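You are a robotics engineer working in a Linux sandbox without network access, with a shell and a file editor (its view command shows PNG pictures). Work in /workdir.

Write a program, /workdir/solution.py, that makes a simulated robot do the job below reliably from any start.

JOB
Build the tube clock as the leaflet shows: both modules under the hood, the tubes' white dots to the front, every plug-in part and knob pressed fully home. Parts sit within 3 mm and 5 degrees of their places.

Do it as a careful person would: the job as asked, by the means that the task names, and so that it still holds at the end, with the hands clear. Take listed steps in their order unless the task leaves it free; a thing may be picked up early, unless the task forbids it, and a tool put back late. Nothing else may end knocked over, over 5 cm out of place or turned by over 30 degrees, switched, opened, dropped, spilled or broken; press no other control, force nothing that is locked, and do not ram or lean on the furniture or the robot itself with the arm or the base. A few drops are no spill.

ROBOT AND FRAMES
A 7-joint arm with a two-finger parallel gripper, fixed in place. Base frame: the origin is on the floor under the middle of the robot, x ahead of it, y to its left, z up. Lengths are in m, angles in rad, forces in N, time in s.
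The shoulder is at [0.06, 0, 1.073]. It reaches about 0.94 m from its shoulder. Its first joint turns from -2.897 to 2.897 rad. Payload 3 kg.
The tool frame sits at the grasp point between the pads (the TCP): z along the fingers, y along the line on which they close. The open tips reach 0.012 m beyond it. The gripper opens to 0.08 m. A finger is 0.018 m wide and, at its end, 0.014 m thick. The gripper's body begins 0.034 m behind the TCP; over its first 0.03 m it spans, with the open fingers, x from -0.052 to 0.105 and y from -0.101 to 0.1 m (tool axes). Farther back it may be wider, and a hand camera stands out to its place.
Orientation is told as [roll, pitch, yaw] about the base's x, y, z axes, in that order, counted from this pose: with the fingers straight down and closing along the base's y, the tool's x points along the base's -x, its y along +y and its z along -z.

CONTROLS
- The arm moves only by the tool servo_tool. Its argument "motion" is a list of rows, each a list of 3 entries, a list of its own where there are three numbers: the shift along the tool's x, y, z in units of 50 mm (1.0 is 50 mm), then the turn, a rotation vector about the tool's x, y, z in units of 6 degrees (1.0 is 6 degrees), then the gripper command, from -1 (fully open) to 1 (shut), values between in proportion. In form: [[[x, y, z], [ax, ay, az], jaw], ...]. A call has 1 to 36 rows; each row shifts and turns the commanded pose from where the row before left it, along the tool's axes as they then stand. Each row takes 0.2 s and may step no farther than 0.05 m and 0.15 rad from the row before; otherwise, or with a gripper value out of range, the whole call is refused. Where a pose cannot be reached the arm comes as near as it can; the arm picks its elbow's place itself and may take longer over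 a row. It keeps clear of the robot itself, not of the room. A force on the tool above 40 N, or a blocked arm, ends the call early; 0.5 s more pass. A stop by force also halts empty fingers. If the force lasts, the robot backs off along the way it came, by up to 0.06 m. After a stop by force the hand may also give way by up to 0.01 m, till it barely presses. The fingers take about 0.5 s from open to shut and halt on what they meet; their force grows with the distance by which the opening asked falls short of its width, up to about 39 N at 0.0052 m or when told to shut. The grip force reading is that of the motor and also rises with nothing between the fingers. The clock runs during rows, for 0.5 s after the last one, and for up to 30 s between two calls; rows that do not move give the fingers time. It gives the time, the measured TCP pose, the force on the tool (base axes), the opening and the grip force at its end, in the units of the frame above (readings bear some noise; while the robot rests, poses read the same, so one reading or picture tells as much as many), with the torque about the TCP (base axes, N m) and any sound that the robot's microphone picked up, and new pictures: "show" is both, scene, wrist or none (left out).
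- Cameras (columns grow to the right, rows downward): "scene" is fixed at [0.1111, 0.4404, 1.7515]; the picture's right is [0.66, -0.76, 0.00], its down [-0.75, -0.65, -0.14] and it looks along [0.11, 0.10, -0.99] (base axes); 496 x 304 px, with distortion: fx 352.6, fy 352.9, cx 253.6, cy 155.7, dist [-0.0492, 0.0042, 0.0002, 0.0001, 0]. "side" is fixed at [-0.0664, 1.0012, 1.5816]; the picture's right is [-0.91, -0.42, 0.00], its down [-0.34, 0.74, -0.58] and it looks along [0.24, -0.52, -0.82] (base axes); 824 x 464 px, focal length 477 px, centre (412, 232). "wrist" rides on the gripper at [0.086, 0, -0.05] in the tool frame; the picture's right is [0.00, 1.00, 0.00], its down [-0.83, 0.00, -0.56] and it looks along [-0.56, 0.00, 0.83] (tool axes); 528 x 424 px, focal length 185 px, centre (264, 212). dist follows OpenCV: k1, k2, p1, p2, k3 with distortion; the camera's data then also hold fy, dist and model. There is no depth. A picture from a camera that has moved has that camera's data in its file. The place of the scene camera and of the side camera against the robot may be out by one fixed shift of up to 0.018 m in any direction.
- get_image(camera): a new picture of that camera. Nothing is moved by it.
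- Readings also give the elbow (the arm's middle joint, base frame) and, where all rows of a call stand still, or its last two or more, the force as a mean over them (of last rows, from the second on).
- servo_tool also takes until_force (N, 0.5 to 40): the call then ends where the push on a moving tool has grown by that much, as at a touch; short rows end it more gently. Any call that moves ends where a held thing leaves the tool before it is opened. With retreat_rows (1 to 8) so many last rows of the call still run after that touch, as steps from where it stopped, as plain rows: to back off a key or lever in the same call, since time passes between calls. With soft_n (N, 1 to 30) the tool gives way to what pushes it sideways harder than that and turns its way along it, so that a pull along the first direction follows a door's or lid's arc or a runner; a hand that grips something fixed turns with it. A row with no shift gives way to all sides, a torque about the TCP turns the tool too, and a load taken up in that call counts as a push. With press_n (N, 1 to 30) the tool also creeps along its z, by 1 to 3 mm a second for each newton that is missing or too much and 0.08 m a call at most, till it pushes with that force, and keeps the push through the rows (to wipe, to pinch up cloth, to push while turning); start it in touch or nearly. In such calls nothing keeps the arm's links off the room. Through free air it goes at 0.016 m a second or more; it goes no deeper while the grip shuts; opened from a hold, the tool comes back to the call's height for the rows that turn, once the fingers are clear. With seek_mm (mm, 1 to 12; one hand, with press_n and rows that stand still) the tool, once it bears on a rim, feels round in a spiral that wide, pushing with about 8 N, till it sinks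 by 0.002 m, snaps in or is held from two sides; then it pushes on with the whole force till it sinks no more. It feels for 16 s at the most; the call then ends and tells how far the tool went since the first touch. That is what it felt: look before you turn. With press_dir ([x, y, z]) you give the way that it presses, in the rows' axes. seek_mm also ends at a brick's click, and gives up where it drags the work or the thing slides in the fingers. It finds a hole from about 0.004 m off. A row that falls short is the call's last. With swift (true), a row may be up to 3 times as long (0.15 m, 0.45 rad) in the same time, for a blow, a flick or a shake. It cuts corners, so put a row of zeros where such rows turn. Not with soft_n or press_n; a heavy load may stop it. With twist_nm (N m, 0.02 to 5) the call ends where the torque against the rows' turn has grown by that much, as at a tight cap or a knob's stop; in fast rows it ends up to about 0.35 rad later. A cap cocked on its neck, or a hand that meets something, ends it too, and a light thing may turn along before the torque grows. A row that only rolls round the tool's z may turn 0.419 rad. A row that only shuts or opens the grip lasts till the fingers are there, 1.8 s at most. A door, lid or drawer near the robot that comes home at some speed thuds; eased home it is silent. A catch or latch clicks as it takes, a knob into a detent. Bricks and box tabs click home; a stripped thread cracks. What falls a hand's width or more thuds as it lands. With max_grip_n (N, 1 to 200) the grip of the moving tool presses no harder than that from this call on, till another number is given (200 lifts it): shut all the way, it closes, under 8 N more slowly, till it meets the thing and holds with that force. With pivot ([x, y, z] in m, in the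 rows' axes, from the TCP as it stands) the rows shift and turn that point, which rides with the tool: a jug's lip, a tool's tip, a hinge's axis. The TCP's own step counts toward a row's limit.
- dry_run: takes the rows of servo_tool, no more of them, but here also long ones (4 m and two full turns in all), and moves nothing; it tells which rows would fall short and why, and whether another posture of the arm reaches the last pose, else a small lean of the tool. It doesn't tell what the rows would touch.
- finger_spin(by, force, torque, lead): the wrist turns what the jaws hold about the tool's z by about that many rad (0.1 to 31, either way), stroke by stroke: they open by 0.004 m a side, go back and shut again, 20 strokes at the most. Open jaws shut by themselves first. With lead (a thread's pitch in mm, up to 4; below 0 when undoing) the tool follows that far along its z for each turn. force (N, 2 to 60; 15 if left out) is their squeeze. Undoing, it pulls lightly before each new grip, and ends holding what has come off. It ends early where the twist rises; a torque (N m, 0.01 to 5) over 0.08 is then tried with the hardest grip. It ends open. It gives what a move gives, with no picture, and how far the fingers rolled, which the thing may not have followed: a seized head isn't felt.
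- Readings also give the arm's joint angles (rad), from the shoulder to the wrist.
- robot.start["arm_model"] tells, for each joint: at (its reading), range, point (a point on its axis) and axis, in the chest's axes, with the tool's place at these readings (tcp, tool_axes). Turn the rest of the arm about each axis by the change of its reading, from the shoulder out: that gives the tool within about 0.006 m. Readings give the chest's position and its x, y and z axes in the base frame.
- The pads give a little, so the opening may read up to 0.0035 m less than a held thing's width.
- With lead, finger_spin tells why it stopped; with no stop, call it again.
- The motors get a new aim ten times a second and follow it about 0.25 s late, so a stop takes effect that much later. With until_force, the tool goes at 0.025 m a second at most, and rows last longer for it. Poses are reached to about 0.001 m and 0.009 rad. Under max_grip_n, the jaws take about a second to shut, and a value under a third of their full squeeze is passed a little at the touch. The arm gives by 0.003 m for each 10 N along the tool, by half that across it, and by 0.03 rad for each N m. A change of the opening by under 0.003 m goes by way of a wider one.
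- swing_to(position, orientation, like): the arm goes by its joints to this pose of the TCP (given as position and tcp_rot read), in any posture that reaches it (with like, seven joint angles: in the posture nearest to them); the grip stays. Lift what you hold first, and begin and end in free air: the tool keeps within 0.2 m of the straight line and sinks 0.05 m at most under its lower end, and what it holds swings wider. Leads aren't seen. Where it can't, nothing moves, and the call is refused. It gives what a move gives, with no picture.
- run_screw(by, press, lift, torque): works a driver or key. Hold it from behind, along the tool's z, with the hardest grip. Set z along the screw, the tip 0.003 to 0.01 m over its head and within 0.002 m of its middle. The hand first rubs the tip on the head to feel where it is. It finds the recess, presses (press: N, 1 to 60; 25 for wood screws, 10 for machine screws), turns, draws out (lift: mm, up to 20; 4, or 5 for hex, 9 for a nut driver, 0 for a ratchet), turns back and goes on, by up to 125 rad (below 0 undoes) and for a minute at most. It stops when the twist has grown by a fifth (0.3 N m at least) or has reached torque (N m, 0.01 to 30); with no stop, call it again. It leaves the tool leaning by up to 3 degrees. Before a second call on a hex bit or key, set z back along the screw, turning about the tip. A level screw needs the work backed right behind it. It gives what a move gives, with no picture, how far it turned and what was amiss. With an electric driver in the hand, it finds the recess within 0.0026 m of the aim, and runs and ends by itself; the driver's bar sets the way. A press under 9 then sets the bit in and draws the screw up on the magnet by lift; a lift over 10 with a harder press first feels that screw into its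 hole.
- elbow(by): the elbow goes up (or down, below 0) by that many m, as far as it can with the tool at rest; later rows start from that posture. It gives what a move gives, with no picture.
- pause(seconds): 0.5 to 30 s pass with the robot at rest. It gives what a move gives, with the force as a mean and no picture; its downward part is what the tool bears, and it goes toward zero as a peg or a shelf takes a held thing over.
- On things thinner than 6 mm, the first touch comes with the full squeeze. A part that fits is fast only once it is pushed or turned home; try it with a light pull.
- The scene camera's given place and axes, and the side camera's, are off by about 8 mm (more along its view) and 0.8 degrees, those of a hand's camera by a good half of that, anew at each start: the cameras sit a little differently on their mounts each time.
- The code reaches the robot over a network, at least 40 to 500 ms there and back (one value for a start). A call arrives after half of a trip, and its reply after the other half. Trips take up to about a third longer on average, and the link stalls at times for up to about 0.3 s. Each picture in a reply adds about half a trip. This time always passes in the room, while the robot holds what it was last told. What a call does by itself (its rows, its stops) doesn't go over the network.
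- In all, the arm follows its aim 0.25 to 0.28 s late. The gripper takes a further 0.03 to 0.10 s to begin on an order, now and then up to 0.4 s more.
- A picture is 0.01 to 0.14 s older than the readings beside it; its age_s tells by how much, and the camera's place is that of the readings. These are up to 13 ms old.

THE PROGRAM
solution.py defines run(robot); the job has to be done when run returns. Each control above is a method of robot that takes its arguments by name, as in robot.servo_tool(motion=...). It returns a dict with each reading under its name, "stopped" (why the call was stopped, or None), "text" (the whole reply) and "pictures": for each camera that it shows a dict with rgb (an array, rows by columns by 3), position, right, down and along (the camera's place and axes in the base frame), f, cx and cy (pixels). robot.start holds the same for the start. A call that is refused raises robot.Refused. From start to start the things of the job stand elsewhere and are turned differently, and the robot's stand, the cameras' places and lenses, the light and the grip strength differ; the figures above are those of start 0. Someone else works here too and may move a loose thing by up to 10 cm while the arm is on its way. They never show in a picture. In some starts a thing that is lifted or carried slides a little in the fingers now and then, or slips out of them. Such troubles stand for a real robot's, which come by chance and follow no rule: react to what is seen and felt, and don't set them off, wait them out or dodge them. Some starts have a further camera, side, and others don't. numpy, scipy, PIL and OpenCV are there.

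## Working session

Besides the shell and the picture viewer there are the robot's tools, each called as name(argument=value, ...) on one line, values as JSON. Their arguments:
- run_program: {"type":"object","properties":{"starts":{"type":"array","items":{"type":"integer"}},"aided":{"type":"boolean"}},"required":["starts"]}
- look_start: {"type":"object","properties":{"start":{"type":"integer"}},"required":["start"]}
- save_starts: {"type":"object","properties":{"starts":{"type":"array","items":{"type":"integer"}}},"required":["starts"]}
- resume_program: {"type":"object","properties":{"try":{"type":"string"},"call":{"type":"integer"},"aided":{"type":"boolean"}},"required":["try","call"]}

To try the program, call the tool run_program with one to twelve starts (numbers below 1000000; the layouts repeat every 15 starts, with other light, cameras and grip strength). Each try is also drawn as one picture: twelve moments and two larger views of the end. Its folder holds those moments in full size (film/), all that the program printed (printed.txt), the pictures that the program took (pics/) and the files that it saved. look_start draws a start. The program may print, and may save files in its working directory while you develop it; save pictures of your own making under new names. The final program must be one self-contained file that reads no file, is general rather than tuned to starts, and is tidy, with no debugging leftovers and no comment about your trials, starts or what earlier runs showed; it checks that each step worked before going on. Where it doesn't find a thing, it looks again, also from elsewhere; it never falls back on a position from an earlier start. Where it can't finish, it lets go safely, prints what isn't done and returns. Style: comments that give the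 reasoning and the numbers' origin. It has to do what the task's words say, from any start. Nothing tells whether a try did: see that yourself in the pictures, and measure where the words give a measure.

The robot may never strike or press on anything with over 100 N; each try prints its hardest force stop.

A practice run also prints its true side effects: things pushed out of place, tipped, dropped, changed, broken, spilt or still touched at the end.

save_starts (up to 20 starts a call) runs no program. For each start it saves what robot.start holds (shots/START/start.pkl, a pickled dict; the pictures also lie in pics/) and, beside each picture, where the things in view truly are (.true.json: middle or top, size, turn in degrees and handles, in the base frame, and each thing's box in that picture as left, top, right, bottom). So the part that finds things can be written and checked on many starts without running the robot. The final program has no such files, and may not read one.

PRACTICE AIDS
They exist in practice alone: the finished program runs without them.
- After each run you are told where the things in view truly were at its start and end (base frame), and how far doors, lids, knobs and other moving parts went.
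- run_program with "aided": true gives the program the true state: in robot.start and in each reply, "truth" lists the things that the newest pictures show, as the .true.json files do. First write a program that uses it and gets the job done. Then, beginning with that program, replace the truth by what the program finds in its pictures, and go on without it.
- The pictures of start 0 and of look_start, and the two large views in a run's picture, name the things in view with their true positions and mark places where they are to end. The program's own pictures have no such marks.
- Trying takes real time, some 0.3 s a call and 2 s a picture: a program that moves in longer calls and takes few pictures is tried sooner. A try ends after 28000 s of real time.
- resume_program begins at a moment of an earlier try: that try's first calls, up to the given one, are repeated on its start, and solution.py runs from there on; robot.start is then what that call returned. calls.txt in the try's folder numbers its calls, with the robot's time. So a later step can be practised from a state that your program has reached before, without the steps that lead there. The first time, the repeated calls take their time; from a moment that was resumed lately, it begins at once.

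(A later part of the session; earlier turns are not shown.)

```bash
cd /workdir; cat src/00_head.py src/10_geometry.py src/20_models.py
```

```text
"""Build the tube clock."""

import contextlib
import copy
import functools
import itertools

import cv2
import numpy as np
from scipy.spatial import ConvexHull, KDTree
from scipy.spatial.transform import Rotation

# ---------------------------------------------------------------------------
# Geometry. Lengths are in mm, poses are 4 x 4 matrices.
# ---------------------------------------------------------------------------

UP = np.array([0.0, 0.0, 1.0])


def pose(rotation=None, place=(0, 0, 0)):
    matrix = np.eye(4)
    if rotation is not None:
        matrix[:3, :3] = rotation
    matrix[:3, 3] = place
    return matrix


def shift(x, y, z):
    return pose(place=(x, y, z))


def turn(axis, degrees):
    return twist([0, 0, 0] + [degrees * (axis == name) for name in "xyz"])


def twist(six):
    """The pose of a shift (mm) and a rotation vector (degrees)."""
    return pose(cv2.Rodrigues(np.radians(np.asarray(six[3:], float)))[0], six[:3])


def untwist(matrix):
    return np.r_[matrix[:3, 3], Rotation.from_matrix(matrix[:3, :3]).as_rotvec(degrees=True)]


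def inverse(matrix):
    return pose(matrix[:3, :3].T, -matrix[:3, :3].T @ matrix[:3, 3])


def apply(matrix, points):
    return np.asarray(points, float) @ matrix[:3, :3].T + matrix[:3, 3]


def moved(matrix, offset):
    """A pose shifted along the axes of the frame that it is given in."""
    return pose(matrix[:3, :3], matrix[:3, 3] + offset)


def swivelled(matrix, centre, degrees):
    """A pose turned about the upright through a point."""
    return shift(*centre) @ turn("z", degrees) @ shift(*-centre) @ matrix


def apart(first, second):
    """Distance (mm) and angle (degrees) between two poses."""
    six = untwist(inverse(first) @ second)
    return np.linalg.norm(six[:3]), np.linalg.norm(six[3:])


def blend(first, second, share):
    return first @ twist(untwist(inverse(first) @ second) * share)


def unit(vectors):
    return vectors / np.maximum(np.linalg.norm(vectors, axis=-1, keepdims=True), 1e-9)


def heading(vector):
    return np.degrees(np.arctan2(vector[1], vector[0]))


def lean(matrix):
    """Degrees between a pose's z and straight up."""
    return np.degrees(np.arccos(np.clip(matrix[2, 2], -1, 1)))


class Solid:
    """The convex hull of some points, in one paint."""

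    def __init__(self, points, paint):
        self.points = np.asarray(points, float)
        self.paint = paint
        hull = ConvexHull(self.points)
        same = np.abs(hull.equations[:, None] - hull.equations[None]).max(axis=2) < 1e-4
        first, face = np.unique(same.argmax(axis=1), return_inverse=True)
        self.normals, self.offsets = hull.equations[first, :3], hull.equations[first, 3]
        self.triangles, self.triangle_faces, self.area = hull.simplices, face, hull.area
        edges = [(*np.delete(hull.simplices[i], k), face[i], face[j])
                 for i, others in enumerate(hull.neighbors) for k, j in enumerate(others)
                 if face[i] < face[j]]
        self.edges = np.array(edges)
        self.middle = (self.points.min(axis=0) + self.points.max(axis=0)) / 2
        self.radius = np.linalg.norm(self.points - self.middle, axis=1).max()

    def cast(self, origin, rays):
        """Where unit rays enter (inf for a miss), and by which face."""
        height = self.normals @ origin + self.offsets
        slope = rays @ self.normals.T
        crossing = -height / np.where(np.abs(slope) < 1e-9, 1e-9, slope)
        entries = np.where(slope <= -1e-9, crossing, -np.inf)
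        leaves = np.where(slope > -1e-9, crossing, np.inf).min(axis=1)
        enters = entries.max(axis=1)
        return np.where((enters < leaves) & (enters > 0), enters, np.inf), entries.argmax(axis=1)

    def distance(self, points):
        """Height over the nearest face plane: below 0 inside, a little short near corners."""
        return (points @ self.normals.T + self.offsets).max(axis=-1)

    def surface(self, spacing):
        """Points spread evenly over the faces, with their normals."""
        a, b, c = self.points[self.triangles].transpose(1, 0, 2)
        area = np.cumsum(np.linalg.norm(np.cross(b - a, c - a), axis=1) / 2)
        index = np.arange(max(12, int(self.area / spacing ** 2))) + 0.5
        which = np.searchsorted(area, index / len(index) * area[-1])
        # Multiples of the plastic number's powers fill a square without clumps.
        s, t = np.sqrt(index * 0.754878 % 1)[:, None], (index * 0.569840 % 1)[:, None]
        points = a[which] * (1 - s) + s * (b[which] * (1 - t) + c[which] * t)
        return points, self.normals[self.triangle_faces[which]]


def box(xs, ys, zs, paint=None):
    """A box between bounds; a single number is a size about zero."""
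    xs, ys, zs = ((-s / 2, s / 2) if np.isscalar(s) else s for s in (xs, ys, zs))
    return Solid([(x, y, z) for x in xs for y in ys for z in zs], paint)


def lathe(profile, paint=None, at=(0, 0), sides=24):
    """A round body about z from (radius, height) pairs."""
    angle = np.arange(sides) * 2 * np.pi / sides
    # Corners stand a little out, so that the polygon's mean radius is the one asked for.
    grow = 2 / (1 + np.cos(np.pi / sides))
    return Solid([(at[0] + grow * r * np.cos(a), at[1] + grow * r * np.sin(a), z)
                  for r, z in profile for a in angle], paint)


def rod(radius, low, high, paint=None, at=(0, 0), sides=24):
    return lathe([(radius, low), (radius, high)], paint, at, sides)


def ball(radius, height, paint):
    angle = np.radians([-75, -45, -15, 15, 45, 75])
    return lathe(list(zip(radius * np.cos(angle), height + radius * np.sin(angle))), paint, sides=12)


class Shape:
    """Solids that move as one."""

    def __init__(self, *solids):
        self.solids = solids
        self.points = np.vstack([s.points for s in solids])
        self.middle = (self.points.min(axis=0) + self.points.max(axis=0)) / 2
        self.radius = np.linalg.norm(self.points - self.middle, axis=1).max()
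        self.ends = np.vstack([s.points[s.edges[:, :2]] for s in solids])
        self.sides = np.vstack([s.normals[s.edges[:, 2:]] for s in solids])
        self.owner = np.concatenate([np.full(len(s.edges), i) for i, s in enumerate(solids)])

    def cast(self, origin, rays):
        """Depth, solid number and normal of what unit rays meet first."""
        depth = np.full(len(rays), np.inf)
        number, normal = np.full(len(rays), -1), np.zeros((len(rays), 3))
        for i, solid in enumerate(self.solids):
            near = passing(origin, rays, solid.middle, solid.radius)
            if len(near):
                reach, face = solid.cast(origin, rays[near])
                first = reach < depth[near]
                near = near[first]
                depth[near], number[near], normal[near] = reach[first], i, solid.normals[face[first]]
        return depth, number, normal

    def distance(self, points):
        return np.min([s.distance(points) for s in self.solids], axis=0)

    def surface(self, spacing):
        """Points on the outside, with their normals, solid numbers and areas."""
        found = []
        for i, solid in enumerate(self.solids):
            points, normals = solid.surface(spacing)
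            outside = self.distance(points + 0.05 * normals) > 0
            count = outside.sum()
            found.append((points[outside], normals[outside], np.full(count, i), np.full(count, solid.area / len(points))))
        return tuple(np.concatenate(column) for column in zip(*found))

    def seams(self, spacing):
        """Points along the sharp edges."""
        sharp = (self.sides[:, 0] * self.sides[:, 1]).sum(axis=1) < 0.8
        return np.vstack([np.linspace(a, b, int(np.linalg.norm(b - a) / spacing) + 2) for a, b in self.ends[sharp]])


def passing(origin, rays, middle, radius):
    """The numbers of the rays whose lines go through a sphere."""
    offset = middle - origin
    return np.flatnonzero(offset @ offset - (rays @ offset) ** 2 < radius ** 2)

# ---------------------------------------------------------------------------
# The kit: sizes and colours of its pieces. x is to the right, y to the back.
# A plug-in part counts from the middle of its peg's end.
# ---------------------------------------------------------------------------

# Colours (sRGB) of faces that look up, and of those that look sideways.
PAINTS = {
    "room": ((140, 140, 138), (140, 140, 138)),
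    "mat": ((99, 125, 144), (82, 72, 53)),
    "table": ((83, 99, 94), (83, 99, 94)),
    "wood": ((103, 85, 75), (46, 39, 34)),
    "circuit": ((50, 90, 64), (26, 45, 30)),
    "black": ((36, 37, 39), (22, 24, 25)),
    "hole": ((36, 40, 38), (36, 40, 38)),
    "steel": ((186, 189, 191), (70, 78, 74)),
    "cream": ((233, 229, 210), (122, 122, 113)),
    "paper": ((190, 188, 180), (160, 160, 158)),
    "blue": ((45, 80, 165), (14, 40, 85)),
    "purple": ((105, 58, 160), (46, 28, 78)),
    "yellow": ((230, 202, 84), (119, 101, 37)),
    "white": ((240, 243, 241), (156, 161, 160)),
    "brass": ((215, 170, 60), (56, 53, 22)),
    "brown": ((54, 48, 47), (33, 28, 28)),
    "anode": ((58, 58, 55), (49, 49, 45)),
    "mica": ((165, 163, 150), (165, 163, 150)),
    "orange": ((215, 110, 65), (140, 62, 40)),
}
PAINT_NUMBER = {name: number for number, name in enumerate(PAINTS)}
PAINT_TOP, PAINT_SIDE = np.array(list(PAINTS.values()), np.float32).transpose(1, 0, 2)

# 200 directions spread evenly over the sphere, a golden angle apart.
SIDES = np.array([(np.sqrt(1 - z * z) * np.cos(2.39996 * i), np.sqrt(1 - z * z) * np.sin(2.39996 * i), z)
                  for i, z in enumerate(np.linspace(-0.995, 0.995, 200))])


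class Kind:
    """What a piece looks like; unseen adds solids, such as glass, that only take up room.

    A broad piece is too large to be covered with points, so corners are tested against it instead.
    """

    def __init__(self, name, looks, unseen=(), broad=False):
        self.name, self.broad = name, broad
        self.looks, self.body = Shape(*looks), Shape(*looks, *unseen)
        self.paints = np.array([PAINT_NUMBER.get(solid.paint, -1) for solid in looks])

    def dots(self):
        """Points on the body, closer together on its edges, to test for collisions."""
        spacing = 15 if self.broad else 4
        return np.vstack([self.body.surface(spacing)[0], self.body.seams(spacing * 0.75)])

    @functools.lru_cache
    def skin(self, count):
        """About so many points on what is seen: places, normals, paint numbers, and areas from all SIDES.

        From a side where the piece hides a point behind another of its solids, the point's area is 0.
        """
        area = sum(solid.area for solid in self.looks.solids)
        surface = self.looks.surface(np.sqrt(area / count))
        points, normals, solids, areas = (column[self.paints[surface[2]] >= 0] for column in surface)
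        shown = []
        for eye in self.body.middle + SIDES * 8 * self.body.radius:
            depth, first, _ = self.looks.cast(eye, unit(points - eye))
            shown.append((first == solids) | (depth > np.linalg.norm(points - eye, axis=1) - 0.5))
        # The lamp's two small dots are all that tells which way it points, so they count threefold.
        return points, normals, self.paints[solids], areas * shown * np.where(self.paints[solids] == PAINT_NUMBER["orange"], 3, 1)


class Part(Kind):
    """A piece that is picked up.

    mark is its most telling paint. pinches lists where the pads may hold it:
    middle, direction of closing, width, and a cost for the less good ones. It slides by stroke
    into its place. fold is the turn after which it looks and fits the same: 0 for any turn.
    tips are the leans under which, let go on the mat, it falls from its head onto its side and from
    its side towards upright: those that bring its middle over the edge it rests on, less 6 degrees.
    """

    def __init__(self, name, looks, mark, pinches, stroke, fold=360, tips=(), unseen=()):
        super().__init__(name, looks, unseen)
        self.mark, self.pinches, self.stroke = PAINT_NUMBER[mark], pinches, stroke
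        self.fold, self.tips = fold, tips
        self.hull = Solid(self.body.points[ConvexHull(self.body.points).vertices], None)
        self.grain = self.body.surface(1.5)[0]


class Thing:
    def __init__(self, kind, place):
        self.kind, self.pose = kind, place
        self.oriented = True  # false for a tube whose dot has not been seen
        self.doubted = False  # true while it is being handled, and its place has to be seen again

    @property
    def middle(self):
        return apply(self.pose, self.kind.body.middle)


def block(at, size, heights, paint):
    return box(*((a - s / 2, a + s / 2) for a, s in zip(at, size)), heights, paint)


def peg(back, front, depth, length):
    """Pegs that fit only one way round are wider at the back."""
    return Solid([(side * width / 2, y, z) for width, y in ((back, depth / 2), (front, -depth / 2))
                  for side in (-1, 1) for z in (0, length)], "black")


def all_round(middle, width, cost):
    """Pinches across a round body, every 15 degrees."""
    return [(middle, (np.cos(a), np.sin(a), 0), width, cost) for a in np.radians(np.arange(0, 180, 15))]


ALONG_X, ALONG_Y, ALONG_Z = np.eye(3)
TUBE_SOCKETS, MODULE_SOCKETS, SHAFTS = (-72, 72, -34, 34), {"blue": -112, "purple": 112}, (-144, 144)
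MODULE_HOLDERS = {"blue": (225, -85), "purple": (-225, -85)}

TABLE = Kind("table", [box(1100, (-168, 550), (-30, -10), "table")], [box(1600, (-300, 800), (-60, -10))], broad=True)
MAT = Kind("mat", [box(720, 300, (-10, 0), "mat")], broad=True)
# No loose part stands higher than a tube in its holder; the hand crosses the table above that.
HEADROOM = Kind("headroom", [box(1200, (-280, 300), (-10, 70))], broad=True)
HOLDERS = Kind("holders", [block((x, 70), (19.6, 11.6), (0, 10), "black") for x in (-300, -230, 230, 300)]
               + [block(at, (21, 11.6), (0, 10), "black") for at in MODULE_HOLDERS.values()]
               + [block((-230, -6), (10, 8), (0, 10), "black")])
LEAFLET = Kind("leaflet", [box(420, 193, (0, 3), "paper"),
                           Solid([(x, y + t, z) for x in (-210, 210) for t in (0, 4)
                                  for y, z in ((-96.5, 3), (52, 264))], "paper")], broad=True)
BASE = Kind("base", [box(344, 90, (2, 22), "wood"), box(306, 46, (22, 24.2), "circuit"),
                     box(10, 8, (24, 54.5), "black")]
            + [block((x, 0), (19, 11), (24, 54.5), "black") for x in TUBE_SOCKETS]
            + [block((x, 0), (21, 11), (24, 33), paint) for paint, x in MODULE_SOCKETS.items()]
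            + [block((x, 13.5), (18, 7), (24, 27), "black") for x in (-53, 53)]
            + [block((x, 0), (12, 12), (24, 31), "steel") for x in SHAFTS]
            + [rod(3, 31, 66, "steel", (x, 0), 12) for x in SHAFTS])

HOOD = Part("hood",
            [box(320, 58, (0, 32), "cream"), box(11, 9.5, (31, 32.1), "hole")]
            + [block((x, 0), (19.6, 11.6), (31, 32.1), "hole") for x in TUBE_SOCKETS]
            + [rod(3.7, 31, 32.1, "hole", (x, 0), 12) for x in SHAFTS],
            mark="cream", stroke=14,
            pinches=[((x, 0, 24), ALONG_Y, 58, abs(x) / 10) for x in (0, -20, 20, -45, 45)])
BOARD_PINCHES = ([((0, y, z), ALONG_X, 26, cost) for y, z, cost in ((4, 15, 1), (-2, 15, 3), (10, 15, 3), (-8, 12, 8))]
                 + [((0, 0, 10), ALONG_Y, 36, 10), ((0, 0, 3), ALONG_Y, 5.8, 2), ((0, 2, 3), ALONG_X, 15.2, 6)])
# Both modules have a peg with a collar under their board, and a stripe along its front.
MODULE_TRIM = [peg(15.2, 11.2, 5.8, 7), box(17.2, 7.2, (7, 9.1), "black"), box(24.6, (-17.2, -13.1), (10, 10.7), "white")]
BLUE = Part("blue module",
            [*MODULE_TRIM, box(26, 36, (9.1, 10.6), "blue"),
             box(24.5, (-6.7, 17.3), (10.6, 20.2), "blue"), box(11.7, (-6.8, 17.4), (10.6, 20.3), "yellow")],
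            mark="blue", stroke=7, tips=(107, 66),
            pinches=[((0, 5.3, 16.5), ALONG_Y, 24.2, 0)] + BOARD_PINCHES)
PURPLE = Part("purple module",
              [*MODULE_TRIM, box(26, 36, (9.1, 10.6), "purple"),
               lathe([(12.5, 10.6), (12.5, 18.1), (10.4, 19.5)], "purple", (0, 4)), rod(10.1, 19.2, 19.8, "white", (0, 4))],
              mark="purple", stroke=7, tips=(107, 66),
              pinches=all_round((0, 4, 16.5), 25.4, 0) + BOARD_PINCHES)
TUBE = Part("number tube",
            [peg(13.6, 9.2, 5.4, 8.2), lathe([(11.7, 8.2), (11.7, 17), (9.5, 19)], "brown"),
             box(4.6, (-12, -11), (10.6, 15.6), "white"), rod(7.7, 24.6, 55.4, "anode"), rod(8.2, 55.4, 56, "mica")],
            unseen=[lathe([(10, 19), (10, 59), (7.5, 65), (2, 68)])], mark="anode", stroke=8,
            pinches=all_round((0, 0, 41), 20, 0) + all_round((0, 0, 50), 20, 1) + all_round((0, 0, 34), 20, 2)
            + [((0, 0, 34), ALONG_Z, 68, 15)])
LAMP = Part("colon lamp",
            [peg(5.6, 5.6, 3.8, 8), lathe([(7.4, 8), (7.4, 16.9), (6.1, 18.7)], "brown"),
             ball(3, 33.5, "orange"), ball(3, 46.5, "orange")],
            unseen=[lathe([(6.5, 19), (6.5, 53), (4.5, 57), (1, 58)])], mark="brown", stroke=8, fold=180,
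            pinches=all_round((0, 0, 33), 13, 0) + all_round((0, 0, 41), 13, 1.5) + all_round((0, 0, 48), 13, 4)
            + [((0, 0, 29), ALONG_Z, 58, 15)])
KNOB = Part("knob", [rod(9.85, 0, 15.7, "brass"), rod(3, -0.1, 1, "hole", sides=12)],
            mark="brass", stroke=10, fold=0, tips=(122, 45), pinches=all_round((0, 0, 8), 20.5, 0))
# The cores of a tube's dot and of a knob's bore, which blur does not reach, on the bodies that can hide them.
DOT = Kind("white dot", [box(2.6, (-12, -11.6), (11.8, 14.4), "white"), rod(11.7, 8.2, 17)])
BORE = Kind("bore", [rod(1.8, -0.1, 0.1, "hole", sides=12), rod(9.85, 0, 15.7)])
COVERED = Kind("base with hood", [*BASE.looks.solids, box(320, 58, (22, 54), "cream")])
KIT = {HOOD: 1, BLUE: 1, PURPLE: 1, KNOB: 2, TUBE: 4, LAMP: 1}  # the most telling colours first

# The leaflet's steps in order: each kind of part with its places on the base.
STEPS = [(BLUE, [shift(MODULE_SOCKETS["blue"], 0, 26)]), (PURPLE, [shift(MODULE_SOCKETS["purple"], 0, 26)]),
         (HOOD, [shift(0, 0, 22)]), (LAMP, [shift(0, 0, 46)]),
         (TUBE, [shift(x, 0, 46) for x in TUBE_SOCKETS]), (KNOB, [shift(x, 0, 56) for x in SHAFTS])]
HOLDER_OF = {BLUE: shift(*MODULE_HOLDERS["blue"], 2.5), PURPLE: shift(*MODULE_HOLDERS["purple"], 2.5)}

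# The hand in the tool's frame. Behind the fingers all is 3 mm larger than the gripper's given spans.
FINGER = Kind("finger", [Solid([(x, y, z) for z, half, thick in ((12, 9, 15), (-36, 10.5, 27))
                                for x in (-half, half) for y in (0, thick)], None)])
PALM = Kind("palm", [box(70, 208, (-110, -31))],
            unseen=[box((-55, 108), 52, (-75, -31)), rod(62, -270, -100, sides=12)])


def hand(tool, gap):
    return [Thing(PALM, tool)] + [Thing(FINGER, tool @ turn("z", side) @ shift(0, gap / 2, 0)) for side in (0, 180)]
```

```bash
cd /workdir; cat src/30_vision.py
```

```text
# ---------------------------------------------------------------------------
# Vision: pictures are compared with what the models would look like.
# ---------------------------------------------------------------------------

RANDOM = np.random.default_rng(0)


def camera_pose(picture):
    left, _, right = np.linalg.svd(np.c_[picture["right"], picture["down"], picture["along"]])
    return pose(left @ right, np.asarray(picture["position"]) * 1000)


class View:
    """One picture with its camera; hand holds the gripper's pieces that are in the way."""

    def __init__(self, picture, tool=None, hand=()):
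        self.focal = np.array([picture["f"], picture.get("fy", picture["f"])])
        # The given centre counts from the picture's corner, array indices from a pixel's middle.
        self.centre = np.array([picture["cx"], picture["cy"]]) - 0.5
        self.rgb = picture["rgb"].astype(np.float32)
        if "dist" in picture:
            self.rgb = cv2.undistort(self.rgb, self.lens, np.array(picture["dist"], float))
        self.size = np.array(self.rgb.shape[1::-1])
        self.pose = camera_pose(picture)
        self.tool, self.hand = tool, list(hand)
        self.gain = np.full(3, 0.85, np.float32)

    @property
    def eye(self):
        return self.pose[:3, 3]

    @property
    def lens(self):
        return np.array([[self.focal[0], 0, self.centre[0]], [0, self.focal[1], self.centre[1]], [0, 0, 1]])

    def about(self, point, reach):
        """The piece of the picture that shows the space within reach of a point."""
        corners = self.project(point + np.array(list(itertools.product((-reach, reach), repeat=3))))
        low = np.clip(corners.min(axis=0), 0, self.size - 4).astype(int)
        high = np.clip(corners.max(axis=0), low + 4, self.size).astype(int)
        piece = copy.copy(self)
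        piece.rgb, piece.size, piece.centre = self.rgb[low[1]:high[1], low[0]:high[0]], high - low, self.centre - low
        return piece

    def project(self, points):
        local = (points - self.eye) @ self.pose[:3, :3]
        return local[..., :2] / np.maximum(local[..., 2:], 1.0) * self.focal + self.centre

    def rays(self, pixels):
        flat = (pixels - self.centre) / self.focal
        return unit(np.c_[flat, np.ones(len(flat))]) @ self.pose[:3, :3].T

    def contains(self, pixels, border=2):
        return ((pixels >= border) & (pixels <= self.size - 1 - border)).all(axis=-1)

    def grid(self, step):
        return np.stack(np.meshgrid(*(np.arange(step / 2 - 0.5, n, step) for n in self.size)), axis=-1)

    def sample(self, pixels):
        x, y = np.moveaxis(pixels.astype(np.float32), -1, 0)
        return cv2.remap(self.rgb, x, y, cv2.INTER_LINEAR, borderMode=cv2.BORDER_REPLICATE)

    def trace(self, pixels, things):
        """Depth, thing number, solid number, paint number and normal at some pixels."""
        rays = self.rays(pixels)
        depth, normal = np.full(len(rays), np.inf), np.zeros((len(rays), 3))
        owner, solid, paint = np.full((3, len(rays)), -1)
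        for i, thing in enumerate(list(things) + self.hand):
            shape, rotation = thing.kind.looks, thing.pose[:3, :3]
            near = passing(self.eye, rays, apply(thing.pose, shape.middle), shape.radius)
            if len(near):
                reach, number, facing = shape.cast(apply(inverse(thing.pose), self.eye), rays[near] @ rotation)
                first = reach < depth[near]
                near = near[first]
                depth[near], owner[near], solid[near] = reach[first], i, number[first]
                paint[near] = thing.kind.paints[number[first]]
                normal[near] = facing[first] @ rotation.T
        return depth, owner, solid, paint, normal

    def balance(self, things):
        """Take the light's colour and the exposure from the mat and the table."""
        grid = self.grid(12).reshape(-1, 2)
        paint, normal = self.trace(grid, things)[3:]
        seen = self.sample(grid[None])[0]
        for names in (["mat"], ["mat", "table"]):
            plain = np.isin(paint, [PAINT_NUMBER[name] for name in names]) & (normal[:, 2] > 0.9)
            if plain.sum() >= 40:
                self.gain = np.median(seen[plain] / shade(paint[plain], normal[plain]), axis=0)
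                return


def shade(paint, normal):
    """The colour of paints on faces with these normals. The light comes from above."""
    up = np.clip(normal[..., 2:], -0.5, 1)
    return PAINT_SIDE[paint] + (PAINT_TOP[paint] - PAINT_SIDE[paint]) * up


class Evidence:
    """For each pixel of a view: how much better a paint explains it than the known things do."""

    def __init__(self, view, things):
        self.view = view
        step = 2 if view.size.prod() > 40000 else 1  # every other pixel does for a large picture
        grid = view.grid(step)
        depth, _, _, paint, normal = view.trace(grid.reshape(-1, 2), things)

        def full(values):
            image = values.reshape(*grid.shape[:2], -1).astype(np.float32)
            return cv2.resize(image, None, fx=step, fy=step)[:view.size[1], :view.size[0]]

        self.depth = full(np.minimum(depth, 5000))
        self.seen = self.tone(cv2.GaussianBlur(view.rgb, (0, 0), 0.6))
        # Shadows darken what is known by much more than anything brightens it.
        odd = self.mismatch(self.tone(full(shade(paint, normal)) * view.gain), 0.6, 0.25)
        self.odd = np.where(full(paint < 0) > 0, 0.5, odd)
        # The leaflet's print has all colours, so it speaks for nothing.
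        self.free, self.misfits = 1 - full(paint == PAINT_NUMBER["paper"]), {}
        for thing in things:
            if thing.kind in KIT and thing.kind is not HOOD:
                self.explain(thing)

    def tone(self, colour):
        """Logarithms make light a sum; the offset keeps grain in dark colours from counting much."""
        return np.log(np.minimum(colour, 255) + 20 * self.view.gain).astype(np.float32)

    def mismatch(self, expected, darker, brighter):
        """0 for the expected colour, near 1 for one that is off in hue or by more than the light's leeway."""
        change = self.seen - expected
        light = change.mean(axis=2)
        # Sheen and shade change a strong colour's hue more than a grey's.
        hue = change.var(axis=2) / (0.055 + 0.3 * expected.std(axis=-1)) ** 2
        return 1 - np.exp(-hue - np.square(np.square(light / np.where(light < 0, darker, brighter))))

    def misfit(self, paint):
        if paint not in self.misfits:
            shades = self.tone(np.linspace(PAINT_SIDE[paint], PAINT_TOP[paint], 3) * self.view.gain)
            self.misfits[paint] = np.min([self.mismatch(tone, 0.45, 0.45) for tone in shades], axis=0)
        return self.misfits[paint]

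    def favour(self, paint):
        # A pixel that is not the background's speaks for a part even where its paint is off.
        return (self.odd * 1.15 - 0.15 - self.misfit(paint) * 0.85) * self.free

    def explain(self, thing):
        """Keep the pixels of a thing that has been found from speaking for another."""
        corners = self.view.project(apply(thing.pose, thing.kind.body.points))
        if np.ptp(corners, axis=0).max() < 300:  # else it is beside or behind the camera
            cv2.fillConvexPoly(self.free, cv2.convexHull(np.round(corners).astype(np.int32)), 0)

    def locate(self, scaled):
        """Pixel numbers of points given as column, row and 1, times depth; and whether they are in sight."""
        depth = np.maximum(scaled[2], 1)
        x, y = scaled[0] / depth, scaled[1] / depth
        width, height = self.view.size
        inside = (x > 0) & (x < width - 1) & (y > 0) & (y < height - 1) & (depth > 20)
        index = np.where(inside, np.rint(y) * width + np.rint(x), 0).astype(np.int32)
        stretch = 1 + ((x - self.view.centre[0]) ** 2 + (y - self.view.centre[1]) ** 2) / self.view.focal[0] ** 2
        return index, inside & (depth * np.sqrt(stretch) < self.depth.ravel()[index] + 4)

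    @property
    def projection(self):
        return self.view.lens @ inverse(self.view.pose)[:3]


class Likeness(Evidence):
    """Evidence for a mark on a known thing: only the mark's own paint counts."""

    def favour(self, paint):
        return 1 - 2 * self.misfit(paint)


class Scorer:
    """Rates poses of one kind of thing by the colours that its surface would cover in the pictures."""

    def __init__(self, kind, evidences, count=200):
        points, self.normals, paints, self.areas = kind.skin(count)
        self.kind, self.evidences, self.small = kind, evidences, kind.body.radius < 50
        self.points = np.c_[points, np.ones(len(points))].T.astype(np.float32)
        self.heights = (points * self.normals).sum(axis=1)
        used, self.layer = np.unique(paints, return_inverse=True)
        self.favours = [np.array([evidence.favour(paint).ravel() for paint in used]) for evidence in evidences]

    def rate(self, poses):
        """For each pose, the area that speaks for it less that against it, and the area in sight.

        Areas count as large as they show: in mm2 at a distance of 150 mm.
        """
        merit, sight = np.zeros((2, len(poses)))
        for evidence, favour in zip(self.evidences, self.favours):
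            eye = np.einsum("nij,ni->nj", poses[:, :3, :3], evidence.view.eye - poses[:, :3, 3])
            distance = np.linalg.norm(eye - self.kind.body.middle, axis=1)[:, None]
            facing = (eye @ self.normals.T - self.heights) / distance * (150 / distance if self.small else 1) ** 2
            index, seen = evidence.locate((evidence.projection @ poses).astype(np.float32).swapaxes(0, 1) @ self.points)
            side = ((eye - self.kind.body.middle) @ SIDES.T).argmax(axis=1)
            area = np.maximum(facing, 0) * self.areas[side] * seen
            merit += (area * favour[self.layer, index]).sum(axis=1)
            sight += area.sum(axis=1)
        return merit, sight

    def quality(self, place):
        """Near 1 where the thing is, near -1 where it is not, near 0 out of sight."""
        merit, sight = self.rate(place[None])
        return merit[0] / (sight[0] + 50)

    def climb(self, poses, spread, axes=np.eye(3), rounds=14, keep=60, budget=720, mend=lambda poses: poses):
        """The best pose. Each of the best guesses is varied by itself; fewer stay in from round to round.

        spread gives the first variation as shifts (mm) and turns (degrees) along the axes.
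        mend makes impossible poses possible.
        """
        poses = mend(poses)
        middle, merits = self.kind.body.middle, self.rate(poses)[0]
        for scale, count in zip(np.geomspace(1, 0.15, rounds), np.geomspace(keep, 3, rounds).astype(int)):
            best = np.argsort(-merits)[:count]
            poses, merits, brood = poses[best], merits[best], budget // count
            young = np.repeat(poses, brood, axis=0)
            # Varying only some of the six numbers at a time succeeds more often.
            change = RANDOM.normal(size=(len(young), 6)) * (RANDOM.random((len(young), 6)) < 0.6) * spread * scale
            centres = young[:, :3, :3] @ middle + young[:, :3, 3] + change[:, :3] @ axes.T
            turns = Rotation.from_rotvec(change[:, 3:] @ axes.T, degrees=True).as_matrix() @ young[:, :3, :3]
            young = mend(poses_at(turns, middle, centres))
            rated = self.rate(young)[0]
            heirs = rated.reshape(-1, brood).argmax(axis=1) + np.arange(len(poses)) * brood
            better = rated[heirs] > merits
            poses[better], merits[better] = young[heirs[better]], rated[heirs[better]]
        return poses[merits.argmax()]


def poses_at(rotations, point=np.zeros(3), places=0):
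    """Poses with these rotations that bring a point of the thing to these places."""
    poses = np.tile(np.eye(4), (len(rotations), 1, 1))
    poses[:, :3, :3], poses[:, :3, 3] = rotations, places - (rotations @ point[..., None])[..., 0]
    return poses


def yaws(degrees):
    return Rotation.from_rotvec(np.outer(degrees, UP), degrees=True).as_matrix()


def resting(kind, count):
    """Random orientations of a part: a third upright, a third on a face of its hull, a third anyhow."""
    hull, third = kind.hull, count // 3
    normals = hull.surface(1.5)[1]
    down = np.vstack([np.tile(-UP, (third, 1)), normals[RANDOM.integers(len(normals), size=third)],
                      unit(RANDOM.normal(size=(count - 2 * third, 3)))])
    axis = unit(np.cross(down, -UP) + [1e-6, 0, 0])
    tipped = Rotation.from_rotvec(axis * np.arccos(np.clip(-down[:, 2:], -1, 1))).as_matrix()
    return yaws(RANDOM.uniform(0, 360, count)) @ tipped


class Edges:
    """Points on a thing's visible edges, and where one picture shows each of them."""

    def __init__(self, view, thing, things, reach):
        self.view, self.thing = view, thing
        self.spread(things)
        self.target, self.weight = np.zeros((0, 2)), np.zeros(0)
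        if len(self.points):
            self.search(reach)

    def spread(self, things):
        """Choose the points: on outlines and creases, unhidden, with unlike colours on their sides."""
        view, thing, shape = self.view, self.thing, self.thing.kind.looks
        facing = np.einsum("eki,ei->ek", shape.sides,
                           apply(inverse(thing.pose), view.eye) - shape.ends[:, 0]) > 0
        crease = (shape.sides[:, 0] * shape.sides[:, 1]).sum(axis=1) < 0.8
        drawn = (facing[:, 0] != facing[:, 1]) | (facing.all(axis=1) & crease)
        ends, owner = shape.ends[drawn], shape.owner[drawn]
        length = np.linalg.norm(ends[:, 1] - ends[:, 0], axis=1)
        distance = np.linalg.norm(apply(thing.pose, ends.mean(axis=1)) - view.eye, axis=1)
        # A point every 2 pixels, but no more than 60 on one edge.
        count = np.minimum(length * view.focal[0] / np.maximum(distance, 60) / 2, 60)
        mark = np.arange(0.5, count.sum())
        edge = np.searchsorted(np.cumsum(count), mark)
        share = (np.cumsum(count)[edge] - mark) / count[edge]
        along = unit(ends[edge, 1] - ends[edge, 0])
        points = ends[edge, 0] + along * (share * length[edge])[:, None]
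        pixels = view.project(apply(thing.pose, points))
        tangent = view.project(apply(thing.pose, points + 0.2 * along)) - pixels
        keep = view.contains(pixels, 5) & (np.linalg.norm(tangent, axis=1) > 0.02)
        points, pixels, owner = points[keep], pixels[keep], owner[edge][keep]
        across = unit(tangent[keep]) @ np.array([[0, 1], [-1, 0]])

        steps = np.array([-1.4, -0.15, 0.15, 1.4])
        probes = pixels[:, None] + steps[:, None] * across[:, None]
        depth, hit, solid, paint, normal = (column.reshape(len(points), 4, *column.shape[1:])
                                            for column in view.trace(probes.reshape(-1, 2), things))
        own = (hit == things.index(thing)) & (solid == owner[:, None])
        own &= np.abs(depth - np.linalg.norm(apply(thing.pose, points) - view.eye, axis=1)[:, None]) < 4
        # Whatever lies beyond the table is taken to be a middling grey.
        paint[hit < 0] = PAINT_NUMBER["room"]
        colour = np.minimum(shade(paint, normal) * view.gain, 255)
        step = colour[:, 2] - colour[:, 1]
        wide = colour[:, 3] - colour[:, 0]
        # Where a second edge lies within a pixel and a half, the two blur into one.
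        alone = np.linalg.norm(wide - step, axis=1) < 0.6 * np.linalg.norm(step, axis=1)
        keep = (own[:, 1:3].any(axis=1) & alone & (paint >= 0).all(axis=1) & (hit < len(things)).all(axis=1)
                & (np.linalg.norm(step, axis=1) > 14 * view.gain.mean()))
        self.points, self.pixels, self.across = points[keep], pixels[keep], across[keep]
        self.step, self.owner = step[keep], owner[keep]

    def search(self, reach):
        """Look across each edge, reach pixels either way, for the expected change of colour."""
        offsets = np.arange(-reach - 1.5, reach + 1.75, 0.5)
        line = self.pixels[:, None] + offsets[:, None] * self.across[:, None]
        beside = 0.8 * self.across[:, None, ::-1] * [1, -1]
        profile = sum(self.view.sample(line + k * beside) for k in (-1, 0, 1)) / 3
        change = profile[:, 4:] - profile[:, :-4]
        offsets = offsets[2:-2]
        rise = (change * unit(self.step)[:, None]).sum(axis=2)
        likeness = np.clip(rise / (np.linalg.norm(change, axis=2) + 3), 0, 1)
        expected = np.linalg.norm(self.step, axis=1)
        inner = rise[:, 1:-1]
        peak = (inner >= rise[:, :-2]) & (inner > rise[:, 2:])
        merit = (np.minimum(inner, 1.2 * expected[:, None]) * likeness[:, 1:-1] ** 2 * peak
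                 * np.exp(-0.5 * (offsets[1:-1] / reach) ** 2))
        best, rows = merit.argmax(axis=1) + 1, np.arange(len(merit))
        before, top, after = (rise[rows, best + k] for k in (-1, 0, 1))
        vertex = 0.25 * (before - after) / np.minimum(before - 2 * top + after, -1e-6)
        self.target = self.pixels + (offsets[best] + np.clip(vertex, -0.25, 0.25))[:, None] * self.across
        found = merit.max(axis=1) > np.maximum(0.15 * expected, 5)
        # Grain moves a faint edge more than a strong one.
        self.weight = found / (0.25 + 5 / np.maximum(top, 1))

    def misfit(self):
        """Pixels from the model's edges, as they lie now, to those seen."""
        return ((self.view.project(apply(self.thing.pose, self.points)) - self.target) * self.across).sum(axis=1)


def adjust(views, subjects, things, place, spread, reaches):
    """Find the numbers at which place(numbers) makes the subjects' edges match the pictures.

    spread is how far each number is believed to be from zero beforehand. Gives the numbers
    and the share of the edge points that are found within a pixel.
    """
    spread = np.asarray(spread, float)
    numbers = np.zeros(len(spread))
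    for reach in reaches:
        place(numbers)
        edges = [Edges(view, subject, things, reach) for view in views for subject in subjects]
        # Neighbouring points share their errors; about four of them count as one.
        weight = np.concatenate([e.weight for e in edges]) / 2
        if np.count_nonzero(weight) < 8:
            return numbers, 0.0

        def misfit(trial):
            place(trial)
            return np.concatenate([e.misfit() for e in edges])

        error = misfit(numbers)
        slope = np.array([misfit(numbers + 0.01 * row) - error for row in np.eye(len(spread))]).T / 0.01
        change = np.zeros(len(spread))
        for tolerance in np.geomspace(reach, max(1.0, reach / 4), 5):
            trust = weight ** 2 / (1 + ((error + slope @ change) / tolerance) ** 2) ** 2
            change = -np.linalg.solve((slope.T * trust) @ slope + np.diag(spread ** -2),
                                      (slope.T * trust) @ error + numbers / spread ** 2)
        numbers = numbers + change
    return numbers, float(np.mean((np.abs(misfit(numbers)) < 1) & (weight > 0)))
```

```bash
cd /workdir; cat src/40_arm.py src/50_bench.py
```

```text
# ---------------------------------------------------------------------------
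# The arm
# ---------------------------------------------------------------------------

DOWN = pose(np.diag([-1.0, 1.0, -1.0]))  # the tool at orientation zero
STILL = [0.0, 0.0, 0.0]


def tool_pose(reply):
    rotation = Rotation.from_euler("xyz", reply["tcp_rot"]).as_matrix()
    return pose(rotation, np.array(reply["position"]) * 1000) @ DOWN


def tool_at(place, yaw, tilt=0):
    """A tool pose: the camera looks along the heading yaw, and a tilt above 0 raises it."""
    return shift(*place) @ turn("z", yaw) @ turn("y", tilt) @ DOWN


def raised(tool, height):
    return moved(tool, UP * height)


class Setback(Exception):
    """A step did not go as planned."""


class Slip(Setback):
    """A part has shifted in the fingers; all else is as it was."""


class Kinematics:
    """The arm's own model of its joints, to tell beforehand how it would follow a path."""

    def __init__(self, start):
        model = start["arm_model"]
        chest = pose(np.array(start["chest axes"]).T, np.array(start["chest position"]) * 1000)
        # Joints stay 0.1 rad from their ends, and the elbow 0.3 rad from straight, which it is at 0.47.
        self.zero, self.limits = np.array(model["at"]), np.array(model["range"]) + [0.1, -0.1]
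        self.limits[3, 0] = 0.77
        self.points = apply(chest, np.array(model["point"]) * 1000)
        self.axes = unit(np.array(model["axis"]) @ chest[:3, :3].T)
        self.tool = chest @ pose(np.array(model["tool_axes"]).T, np.array(model["tcp"]) * 1000)
        self.cross = np.cross(np.eye(3)[None], self.axes[:, None])

    def forward(self, joints):
        """The tool's pose, and a point on each joint's axis with that axis."""
        angle = (joints - self.zero)[:, None, None]
        links = np.tile(np.eye(4), (7, 1, 1))
        links[:, :3, :3] += np.sin(angle) * self.cross + (1 - np.cos(angle)) * self.cross @ self.cross
        links[:, :3, 3] = self.points - (links[:, :3, :3] @ self.points[..., None])[..., 0]
        for i in range(1, 7):
            links[i] = links[i - 1] @ links[i]
        points = (links[:, :3, :3] @ self.points[..., None])[..., 0] + links[:, :3, 3]
        return links[6] @ self.tool, points, (links[:, :3, :3] @ self.axes[..., None])[..., 0]

    def solve(self, joints, goal, steps=10):
        """The joint angles at a pose, by the least motion from these; None if there are none near."""
        free = np.ones(7)
        for _ in range(steps):
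            tool, points, axes = self.forward(joints)
            # Metres and radians are weighed against each other by a lever of 0.3 m.
            error = np.r_[(goal[:3, 3] - tool[:3, 3]) / 1000,
                          0.3 * cv2.Rodrigues(goal[:3, :3] @ tool[:3, :3].T)[0].ravel()]
            size = np.linalg.norm(error)
            if size < 0.0005:
                return joints
            jacobian = np.vstack([np.cross(axes, (tool[:3, 3] - points) / 1000).T, 0.3 * axes.T]) * free
            wish = joints + jacobian.T @ np.linalg.solve(jacobian @ jacobian.T + 3e-4 * np.eye(6),
                                                         error * min(1, 0.12 / size))
            joints = np.clip(wish, *self.limits.T)
            free *= joints == wish
        return None

    def wrist_turn(self, tool):
        """How far (degrees) the last joint is from the middle of its range with the hand at about this pose."""
        # With the hand down, that joint's angle is the arm's heading less the tool's yaw.
        angle = heading(tool[:3, 3] - self.points[0]) - (heading(tool[:3, 1]) - 90)
        return (angle - np.degrees(self.limits[6].mean()) + 180) % 360 - 180

    def posture(self, goal):
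        """Joint angles with the elbow up at which the tool has this pose, or None."""
        # The search begins facing the goal: shoulder a little forward, elbow bent, hand down.
        first, last = np.radians([heading(goal[:3, 3] - self.points[0]), self.wrist_turn(goal)])
        joints = self.solve(np.array([first, 0.3, 0, 1.9, 0, 1.0, self.limits[6].mean() + last]), goal, 20)
        # With another joint at its end the search rolls the elbow out sideways, where it comes near the table.
        return joints if joints is not None and abs(joints[2]) < 0.7 else None

    def follow(self, joints, path):
        """The joint angles at each pose of a path, or None if it takes a joint to its end."""
        found = []
        for goal in path:
            joints = self.solve(joints, goal)
            if joints is None or (joints[:, None] == self.limits).any():
                return None
            found.append(joints)
        return found


class Arm:
    """The robot's controls in mm and poses. Rows count from the commanded pose, kept here as aim."""

    def __init__(self, robot):
        self.robot, self.kinematics = robot, Kinematics(robot.start)
        self.heard = ""
        self.read(robot.start)
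        self.aim, self.jaw = self.pose, max(1 - self.gap / 40, -1)

    def read(self, reply):
        self.reply, self.pose = reply, tool_pose(reply)
        self.joints = np.array(reply["joint angles"])
        self.gap = reply["finger_gap"] * 1000
        self.force = np.array(reply.get("mean force", reply["contact_force"]))
        self.heard += f" {reply.get('heard') or ''}"

    def swing(self, goal, joints):
        """Go to a pose with all joints turning evenly. False if the robot finds no way and stays put."""
        orientation = Rotation.from_matrix((goal @ DOWN)[:3, :3]).as_euler("xyz")
        try:
            self.read(self.robot.swing_to(position=(goal[:3, 3] / 1000).tolist(),
                                          orientation=orientation.tolist(), like=joints.tolist()))
        except self.robot.Refused:
            note("  swing refused", goal[:3, 3], self.joints, joints)
            return False
        self.aim = goal
        if self.reply["stopped"] or apart(self.pose, goal)[0] > 5:
            self.aim = self.pose
            raise Setback(f"a swing fell short: {self.reply['stopped']}")
        return True

    def move(self, path, step=15.0, spin=8.0, rest=0, **options):
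        """Go through poses in rows of step mm and spin degrees at most, then stand for some rows. True if not stopped."""
        rows, last = [], self.aim
        for goal in path:
            distance, angle = apart(last, goal)
            count = max(1, int(np.ceil(max(distance / step, angle / spin) - 1e-6)))
            poses = [blend(last, goal, i / count) for i in range(count + 1)]
            for before, after in zip(poses, poses[1:]):
                six = untwist(inverse(before) @ after)
                rows.append((after, [(six[:3] / 50).tolist(), (six[3:] / 6).tolist(), self.jaw]))
            last = goal
        rows += [(last, [STILL, STILL, self.jaw])] * rest
        for first in range(0, len(rows), 36):
            poses, motion = zip(*rows[first:first + 36])
            self.read(self.robot.servo_tool(motion=list(motion), **options))
            if self.reply["stopped"] or "out of reach" in self.reply["text"]:
                self.aim = self.pose
                return False
            self.aim = poses[-1]
        return True

    def settle(self, goal, within=0.4):
        """Joint friction leaves the tool up to a mm off its aim: correct by the readings."""
        for _ in range(3):
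            distance, angle = apart(self.pose, goal)
            if distance < within and angle < 0.5:
                break
            self.aim = blend(self.aim, self.pose, 0.6)
            self.move([goal])

    def grip(self, gap):
        self.jaw = float(np.clip(1 - gap / 40, -1, 1))
        self.move([], rest=2)

    def press(self, force, path=(), rows=8, **options):
        """Push straight down with a force, through some poses and then for some rows."""
        self.move(path, spin=1.5, rest=rows, press_n=force, press_dir=(-self.aim[2, :3]).tolist(), **options)
        # The aim ends below the tool, by what the arm and its joints' friction give: 0.5 mm a newton.
        self.aim = raised(self.pose, -0.5 * max(self.force[2], 0))

    def unload(self):
        """Ease a push off, so that the tool does not lunge when it lets go."""
        if self.force[2] > 4:
            self.press(2, rows=9, soft_n=1)

# ---------------------------------------------------------------------------
# The bench: where everything is believed to be
# ---------------------------------------------------------------------------

# The mat with a border of table about it, as it shows from afar.
MAT_ON_TABLE = Kind("mat on table", [box(720, 300, (-1, 0), "mat"), box(820, 400, (-2, -1), "table")])


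class Blueness(Evidence):
    """Evidence for the mat while the light's colour is not known yet."""

    def favour(self, paint):
        blue = self.seen[..., 2] - self.seen[..., 1]
        # The mat's paint is about 15 % bluer than the greens and greys that fill most of a picture.
        like = np.exp(-((blue - np.percentile(blue, 35) - 0.15) / 0.07) ** 4)
        # The border has half the mat's area, so an even tint scores nothing.
        return like if paint == PAINT_NUMBER["mat"] else -2 * like


def find_mat(views, shoulder):
    """The mat's pose with its front towards the robot, and how well it fits."""
    evidences = [Blueness(view, []) for view in views]
    scorer, found = Scorer(MAT_ON_TABLE, evidences, 600), []
    for evidence in evidences * 2:
        # Guesses lie on the rays of mat-like pixels, at the heights of a work table.
        pixels = np.argwhere(evidence.favour(PAINT_NUMBER["mat"]) > 0.9)[:, ::-1]
        if len(pixels):
            count, eye = 1000, evidence.view.eye
            rays = evidence.view.rays(RANDOM.choice(pixels, count))
            places = eye + rays * ((RANDOM.uniform(600, 900, count) - eye[2]) / np.minimum(rays[:, 2], -0.1))[:, None]
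            places[:, :2] += RANDOM.normal(0, 100, (count, 2))
            guesses = poses_at(yaws(RANDOM.uniform(0, 360, count)), places=places)
            found.append(scorer.climb(guesses, [50, 50, 30, 0, 0, 10], keep=20, budget=160))
    if not found:
        return None, 0
    best = found[scorer.rate(np.array(found))[0].argmax()]
    if best[:3, 1] @ (best[:3, 3] - shoulder) < 0:
        best = best @ turn("z", 180)
    return best, scorer.quality(best)


class Bench:
    """All things with their poses. Those that are fitted to the base ride with it."""

    def __init__(self, mat):
        self.table, self.mat, self.holders, self.headroom = (Thing(kind, mat) for kind in (TABLE, MAT, HOLDERS, HEADROOM))
        # Until it is seen, the leaflet is taken to stand as near as it could: at the mat's back edge.
        self.leaflet, self.base = Thing(LEAFLET, mat @ shift(0, 245, -10)), Thing(BASE, mat)
        self.loose, self.fitted = [], {}

    @property
    def things(self):
        return [self.table, self.mat, self.holders, self.leaflet, self.base, *self.fitted, *self.loose]

    def without(self, *things):
        return [thing for thing in self.things if thing not in things]

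    def put_mat(self, place):
        self.table.pose = self.mat.pose = self.holders.pose = self.headroom.pose = place

    def put_base(self, place):
        self.base.pose = place
        for thing, seat in self.fitted.items():
            thing.pose = place @ seat

    def forget(self, thing):
        self.fitted.pop(thing, None)
        self.loose = [other for other in self.loose if other is not thing]

    def fit(self, thing, seat):
        self.forget(thing)
        self.fitted[thing], thing.pose = seat, self.base.pose @ seat

    def open_steps(self):
        """The leaflet's steps that are not done yet: a kind of part with its empty seats."""
        steps = [(kind, [seat for seat in seats if not any(seat is other for other in self.fitted.values())])
                 for kind, seats in STEPS]
        return [(kind, seats) for kind, seats in steps if seats]

    def add(self, thing):
        """Enter a part that has been found. One that is home counts as fitted: unsnapped, it would be 3 mm high."""
        self.forget(thing)
        self.loose.append(thing)
        for seat in dict(self.open_steps()).get(thing.kind, ()):
            off = inverse(self.base.pose @ seat) @ thing.pose
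            ends = apply(off, thing.kind.hull.points) - thing.kind.hull.points
            if np.linalg.norm(off[:2, 3]) < 2.5 and abs(off[2, 3]) < 1.5 and np.abs(ends[:, 2]).max() < 2.2:
                self.fit(thing, seat)

    def lift_out(self, kind, poses):
        """Raise poses that reach into the table or the mat or, for a small part, into the base or the hood."""
        # Half length, half width and top of each, 1 or 2 mm less than they are; pegs reach 8 mm into the hood.
        floors = [(self.mat, np.inf, np.inf, -11), (self.mat, 358, 148, -1)]
        if kind is not HOOD:
            floors += [(self.base, 170, 43, 20)] + [(thing, 158, 27, 22) for thing in self.things if thing.kind is HOOD]
        for thing, length, width, top in floors:
            x, y, z = (inverse(thing.pose) @ poses)[:, :3].swapaxes(0, 1) @ np.c_[kind.hull.points, np.ones(len(kind.hull.points))].T
            poses[:, 2, 3] += np.maximum((top - z) * ((np.abs(x) < length) & (np.abs(y) < width)), 0).max(axis=1)
        return poses

    def lacking(self, kind):
        return KIT[kind] - sum(thing.kind is kind for thing in self.things)


class Obstacles:
    """Tells how near moving things come to some that stand still."""

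    ROOMY = 20.0

    def __init__(self, things):
        self.broad = [thing for thing in things if thing.kind.broad]
        clouds = [apply(thing.pose, thing.kind.dots) for thing in things if thing.kind not in (TABLE, MAT, HEADROOM)]
        points = np.vstack(clouds + [np.zeros((1, 3))])
        self.points = points[np.argsort(points[:, 2])]

    def gap(self, movers):
        """The least distance, up to ROOMY; below 0 where they overlap."""
        least = self.ROOMY
        for mover in movers:
            corners = apply(mover.pose, mover.kind.body.points)
            for thing in self.broad:
                least = min(least, thing.kind.body.distance(apply(inverse(thing.pose), corners)).min())
            for solid in mover.kind.body.solids:
                corners = apply(mover.pose, solid.points)
                low, high = corners.min(axis=0) - least, corners.max(axis=0) + least
                near = self.points[slice(*np.searchsorted(self.points[:, 2], [low[2], high[2]]))]
                near = near[(near[:, 0] > low[0]) & (near[:, 0] < high[0]) & (near[:, 1] > low[1]) & (near[:, 1] < high[1])]
                if len(near):
                    least = min(least, solid.distance(apply(inverse(mover.pose), near)).min())
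                if least < 0:
                    return least
        return least

    def arm_gap(self, joint_points):
        """The same for the forearm, taken as balls of 105 mm radius from the elbow to the wrist."""
        centres = np.linspace(joint_points[3], joint_points[5], 4)
        near = self.points[np.searchsorted(self.points[:, 2], centres[:, 2].min() - 105 - self.ROOMY):]
        gaps = [thing.kind.body.distance(apply(inverse(thing.pose), centres)).min() for thing in self.broad]
        gaps += [np.linalg.norm(near - centre, axis=1).min() for centre in centres if len(near)]
        return min([self.ROOMY] + [gap - 105 for gap in gaps])


class Pilot:
    """Takes the hand, and what it holds, across the bench without touching anything."""

    def __init__(self, arm, bench):
        self.arm, self.bench, self.kinematics = arm, bench, arm.kinematics
        self.held = self.grasp = None  # the part in the hand, and how it sits there
        self.tried = []  # the tool poses that the hand has been sent to since a part was last fitted

    def tries_at(self, tool):
        return sum(np.all(np.less(apart(tool, other), (15, 20))) for other in self.tried)

    def movers(self, tool):
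        load = [Thing(self.held.kind, tool @ inverse(self.grasp.pose))] if self.held else []
        return hand(tool, self.arm.gap) + load

    def airspace(self):
        """What the hand keeps clear of on its way: all things, and wherever a part could be unseen."""
        return Obstacles(self.bench.without(self.held) + [self.bench.headroom])

    def gap_at(self, joints, obstacles):
        tool, points, _ = self.kinematics.forward(joints)
        return min(obstacles.gap(self.movers(tool)), obstacles.arm_gap(points))

    def swing_is_free(self, first, last, obstacles):
        """Whether a swing keeps 15 mm off everything, or as far as its ends do."""
        # A step of 0.03 rad moves the hand by 25 mm at the most.
        count = int(np.abs(last - first).max() / 0.03) + 2
        needed = min(15, self.gap_at(first, obstacles) - 2, self.gap_at(last, obstacles) - 2)
        return all(self.gap_at(joints, obstacles) > needed for joints in np.linspace(first, last, count)[1:-1])

    def above(self, tool, joints, level):
        """The pose straight over this one, at a level over the mat or as near to it as the arm gets."""
        top = self.bench.mat.pose[2, 3] + level
        while tool[2, 3] < top - 10:
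            higher = raised(tool, min(40, top - tool[2, 3]))
            found = self.kinematics.solve(joints, higher)
            if found is None:
                break
            tool, joints = higher, found
        return tool, joints

    def rise(self):
        """Go straight up out of the things."""
        arm, obstacles = self.arm, self.airspace()
        height = next((h for h in range(0, 200, 10) if obstacles.gap(self.movers(raised(arm.pose, h))) > 13), 200)
        if height:
            arm.move([raised(arm.aim, height)], step=8)

    def swing(self, first, tool, last):
        """A swing that bows far from the straight line is refused, so a wide one goes in pieces."""
        pieces = int(np.abs(last - first)[:6].max() / 1.0) + 1
        stops = [(self.kinematics.forward(joints)[0], joints) for joints in np.linspace(first, last, pieces + 1)[1:-1]]
        return all(self.arm.swing(*stop) for stop in stops + [(tool, last)])

    def reach(self, goal, joints):
        """Swing to a pose, directly if the way is free, else by way of higher poses. False if there is no way."""
        arm, obstacles = self.arm, self.airspace()
        for level in (0, 150, 190, 240, 300, 370):
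            route = [(arm.aim, arm.joints), self.above(arm.aim, arm.joints, level),
                     self.above(goal, joints, level), (goal, joints)]
            legs = [(first, *last) for (_, first), last in zip(route, route[1:]) if last[1] is not first]
            if (all(self.swing_is_free(first, last, obstacles) for first, _, last in legs)
                    and all(self.swing(*leg) for leg in legs)):
                return True
        return False

    def travel(self, visit):
        """Go to where a visit begins."""
        self.tried.append(visit.tool)
        if not self.reach(visit.over, visit.joints):
            raise Setback("there is no free way for the hand")
```

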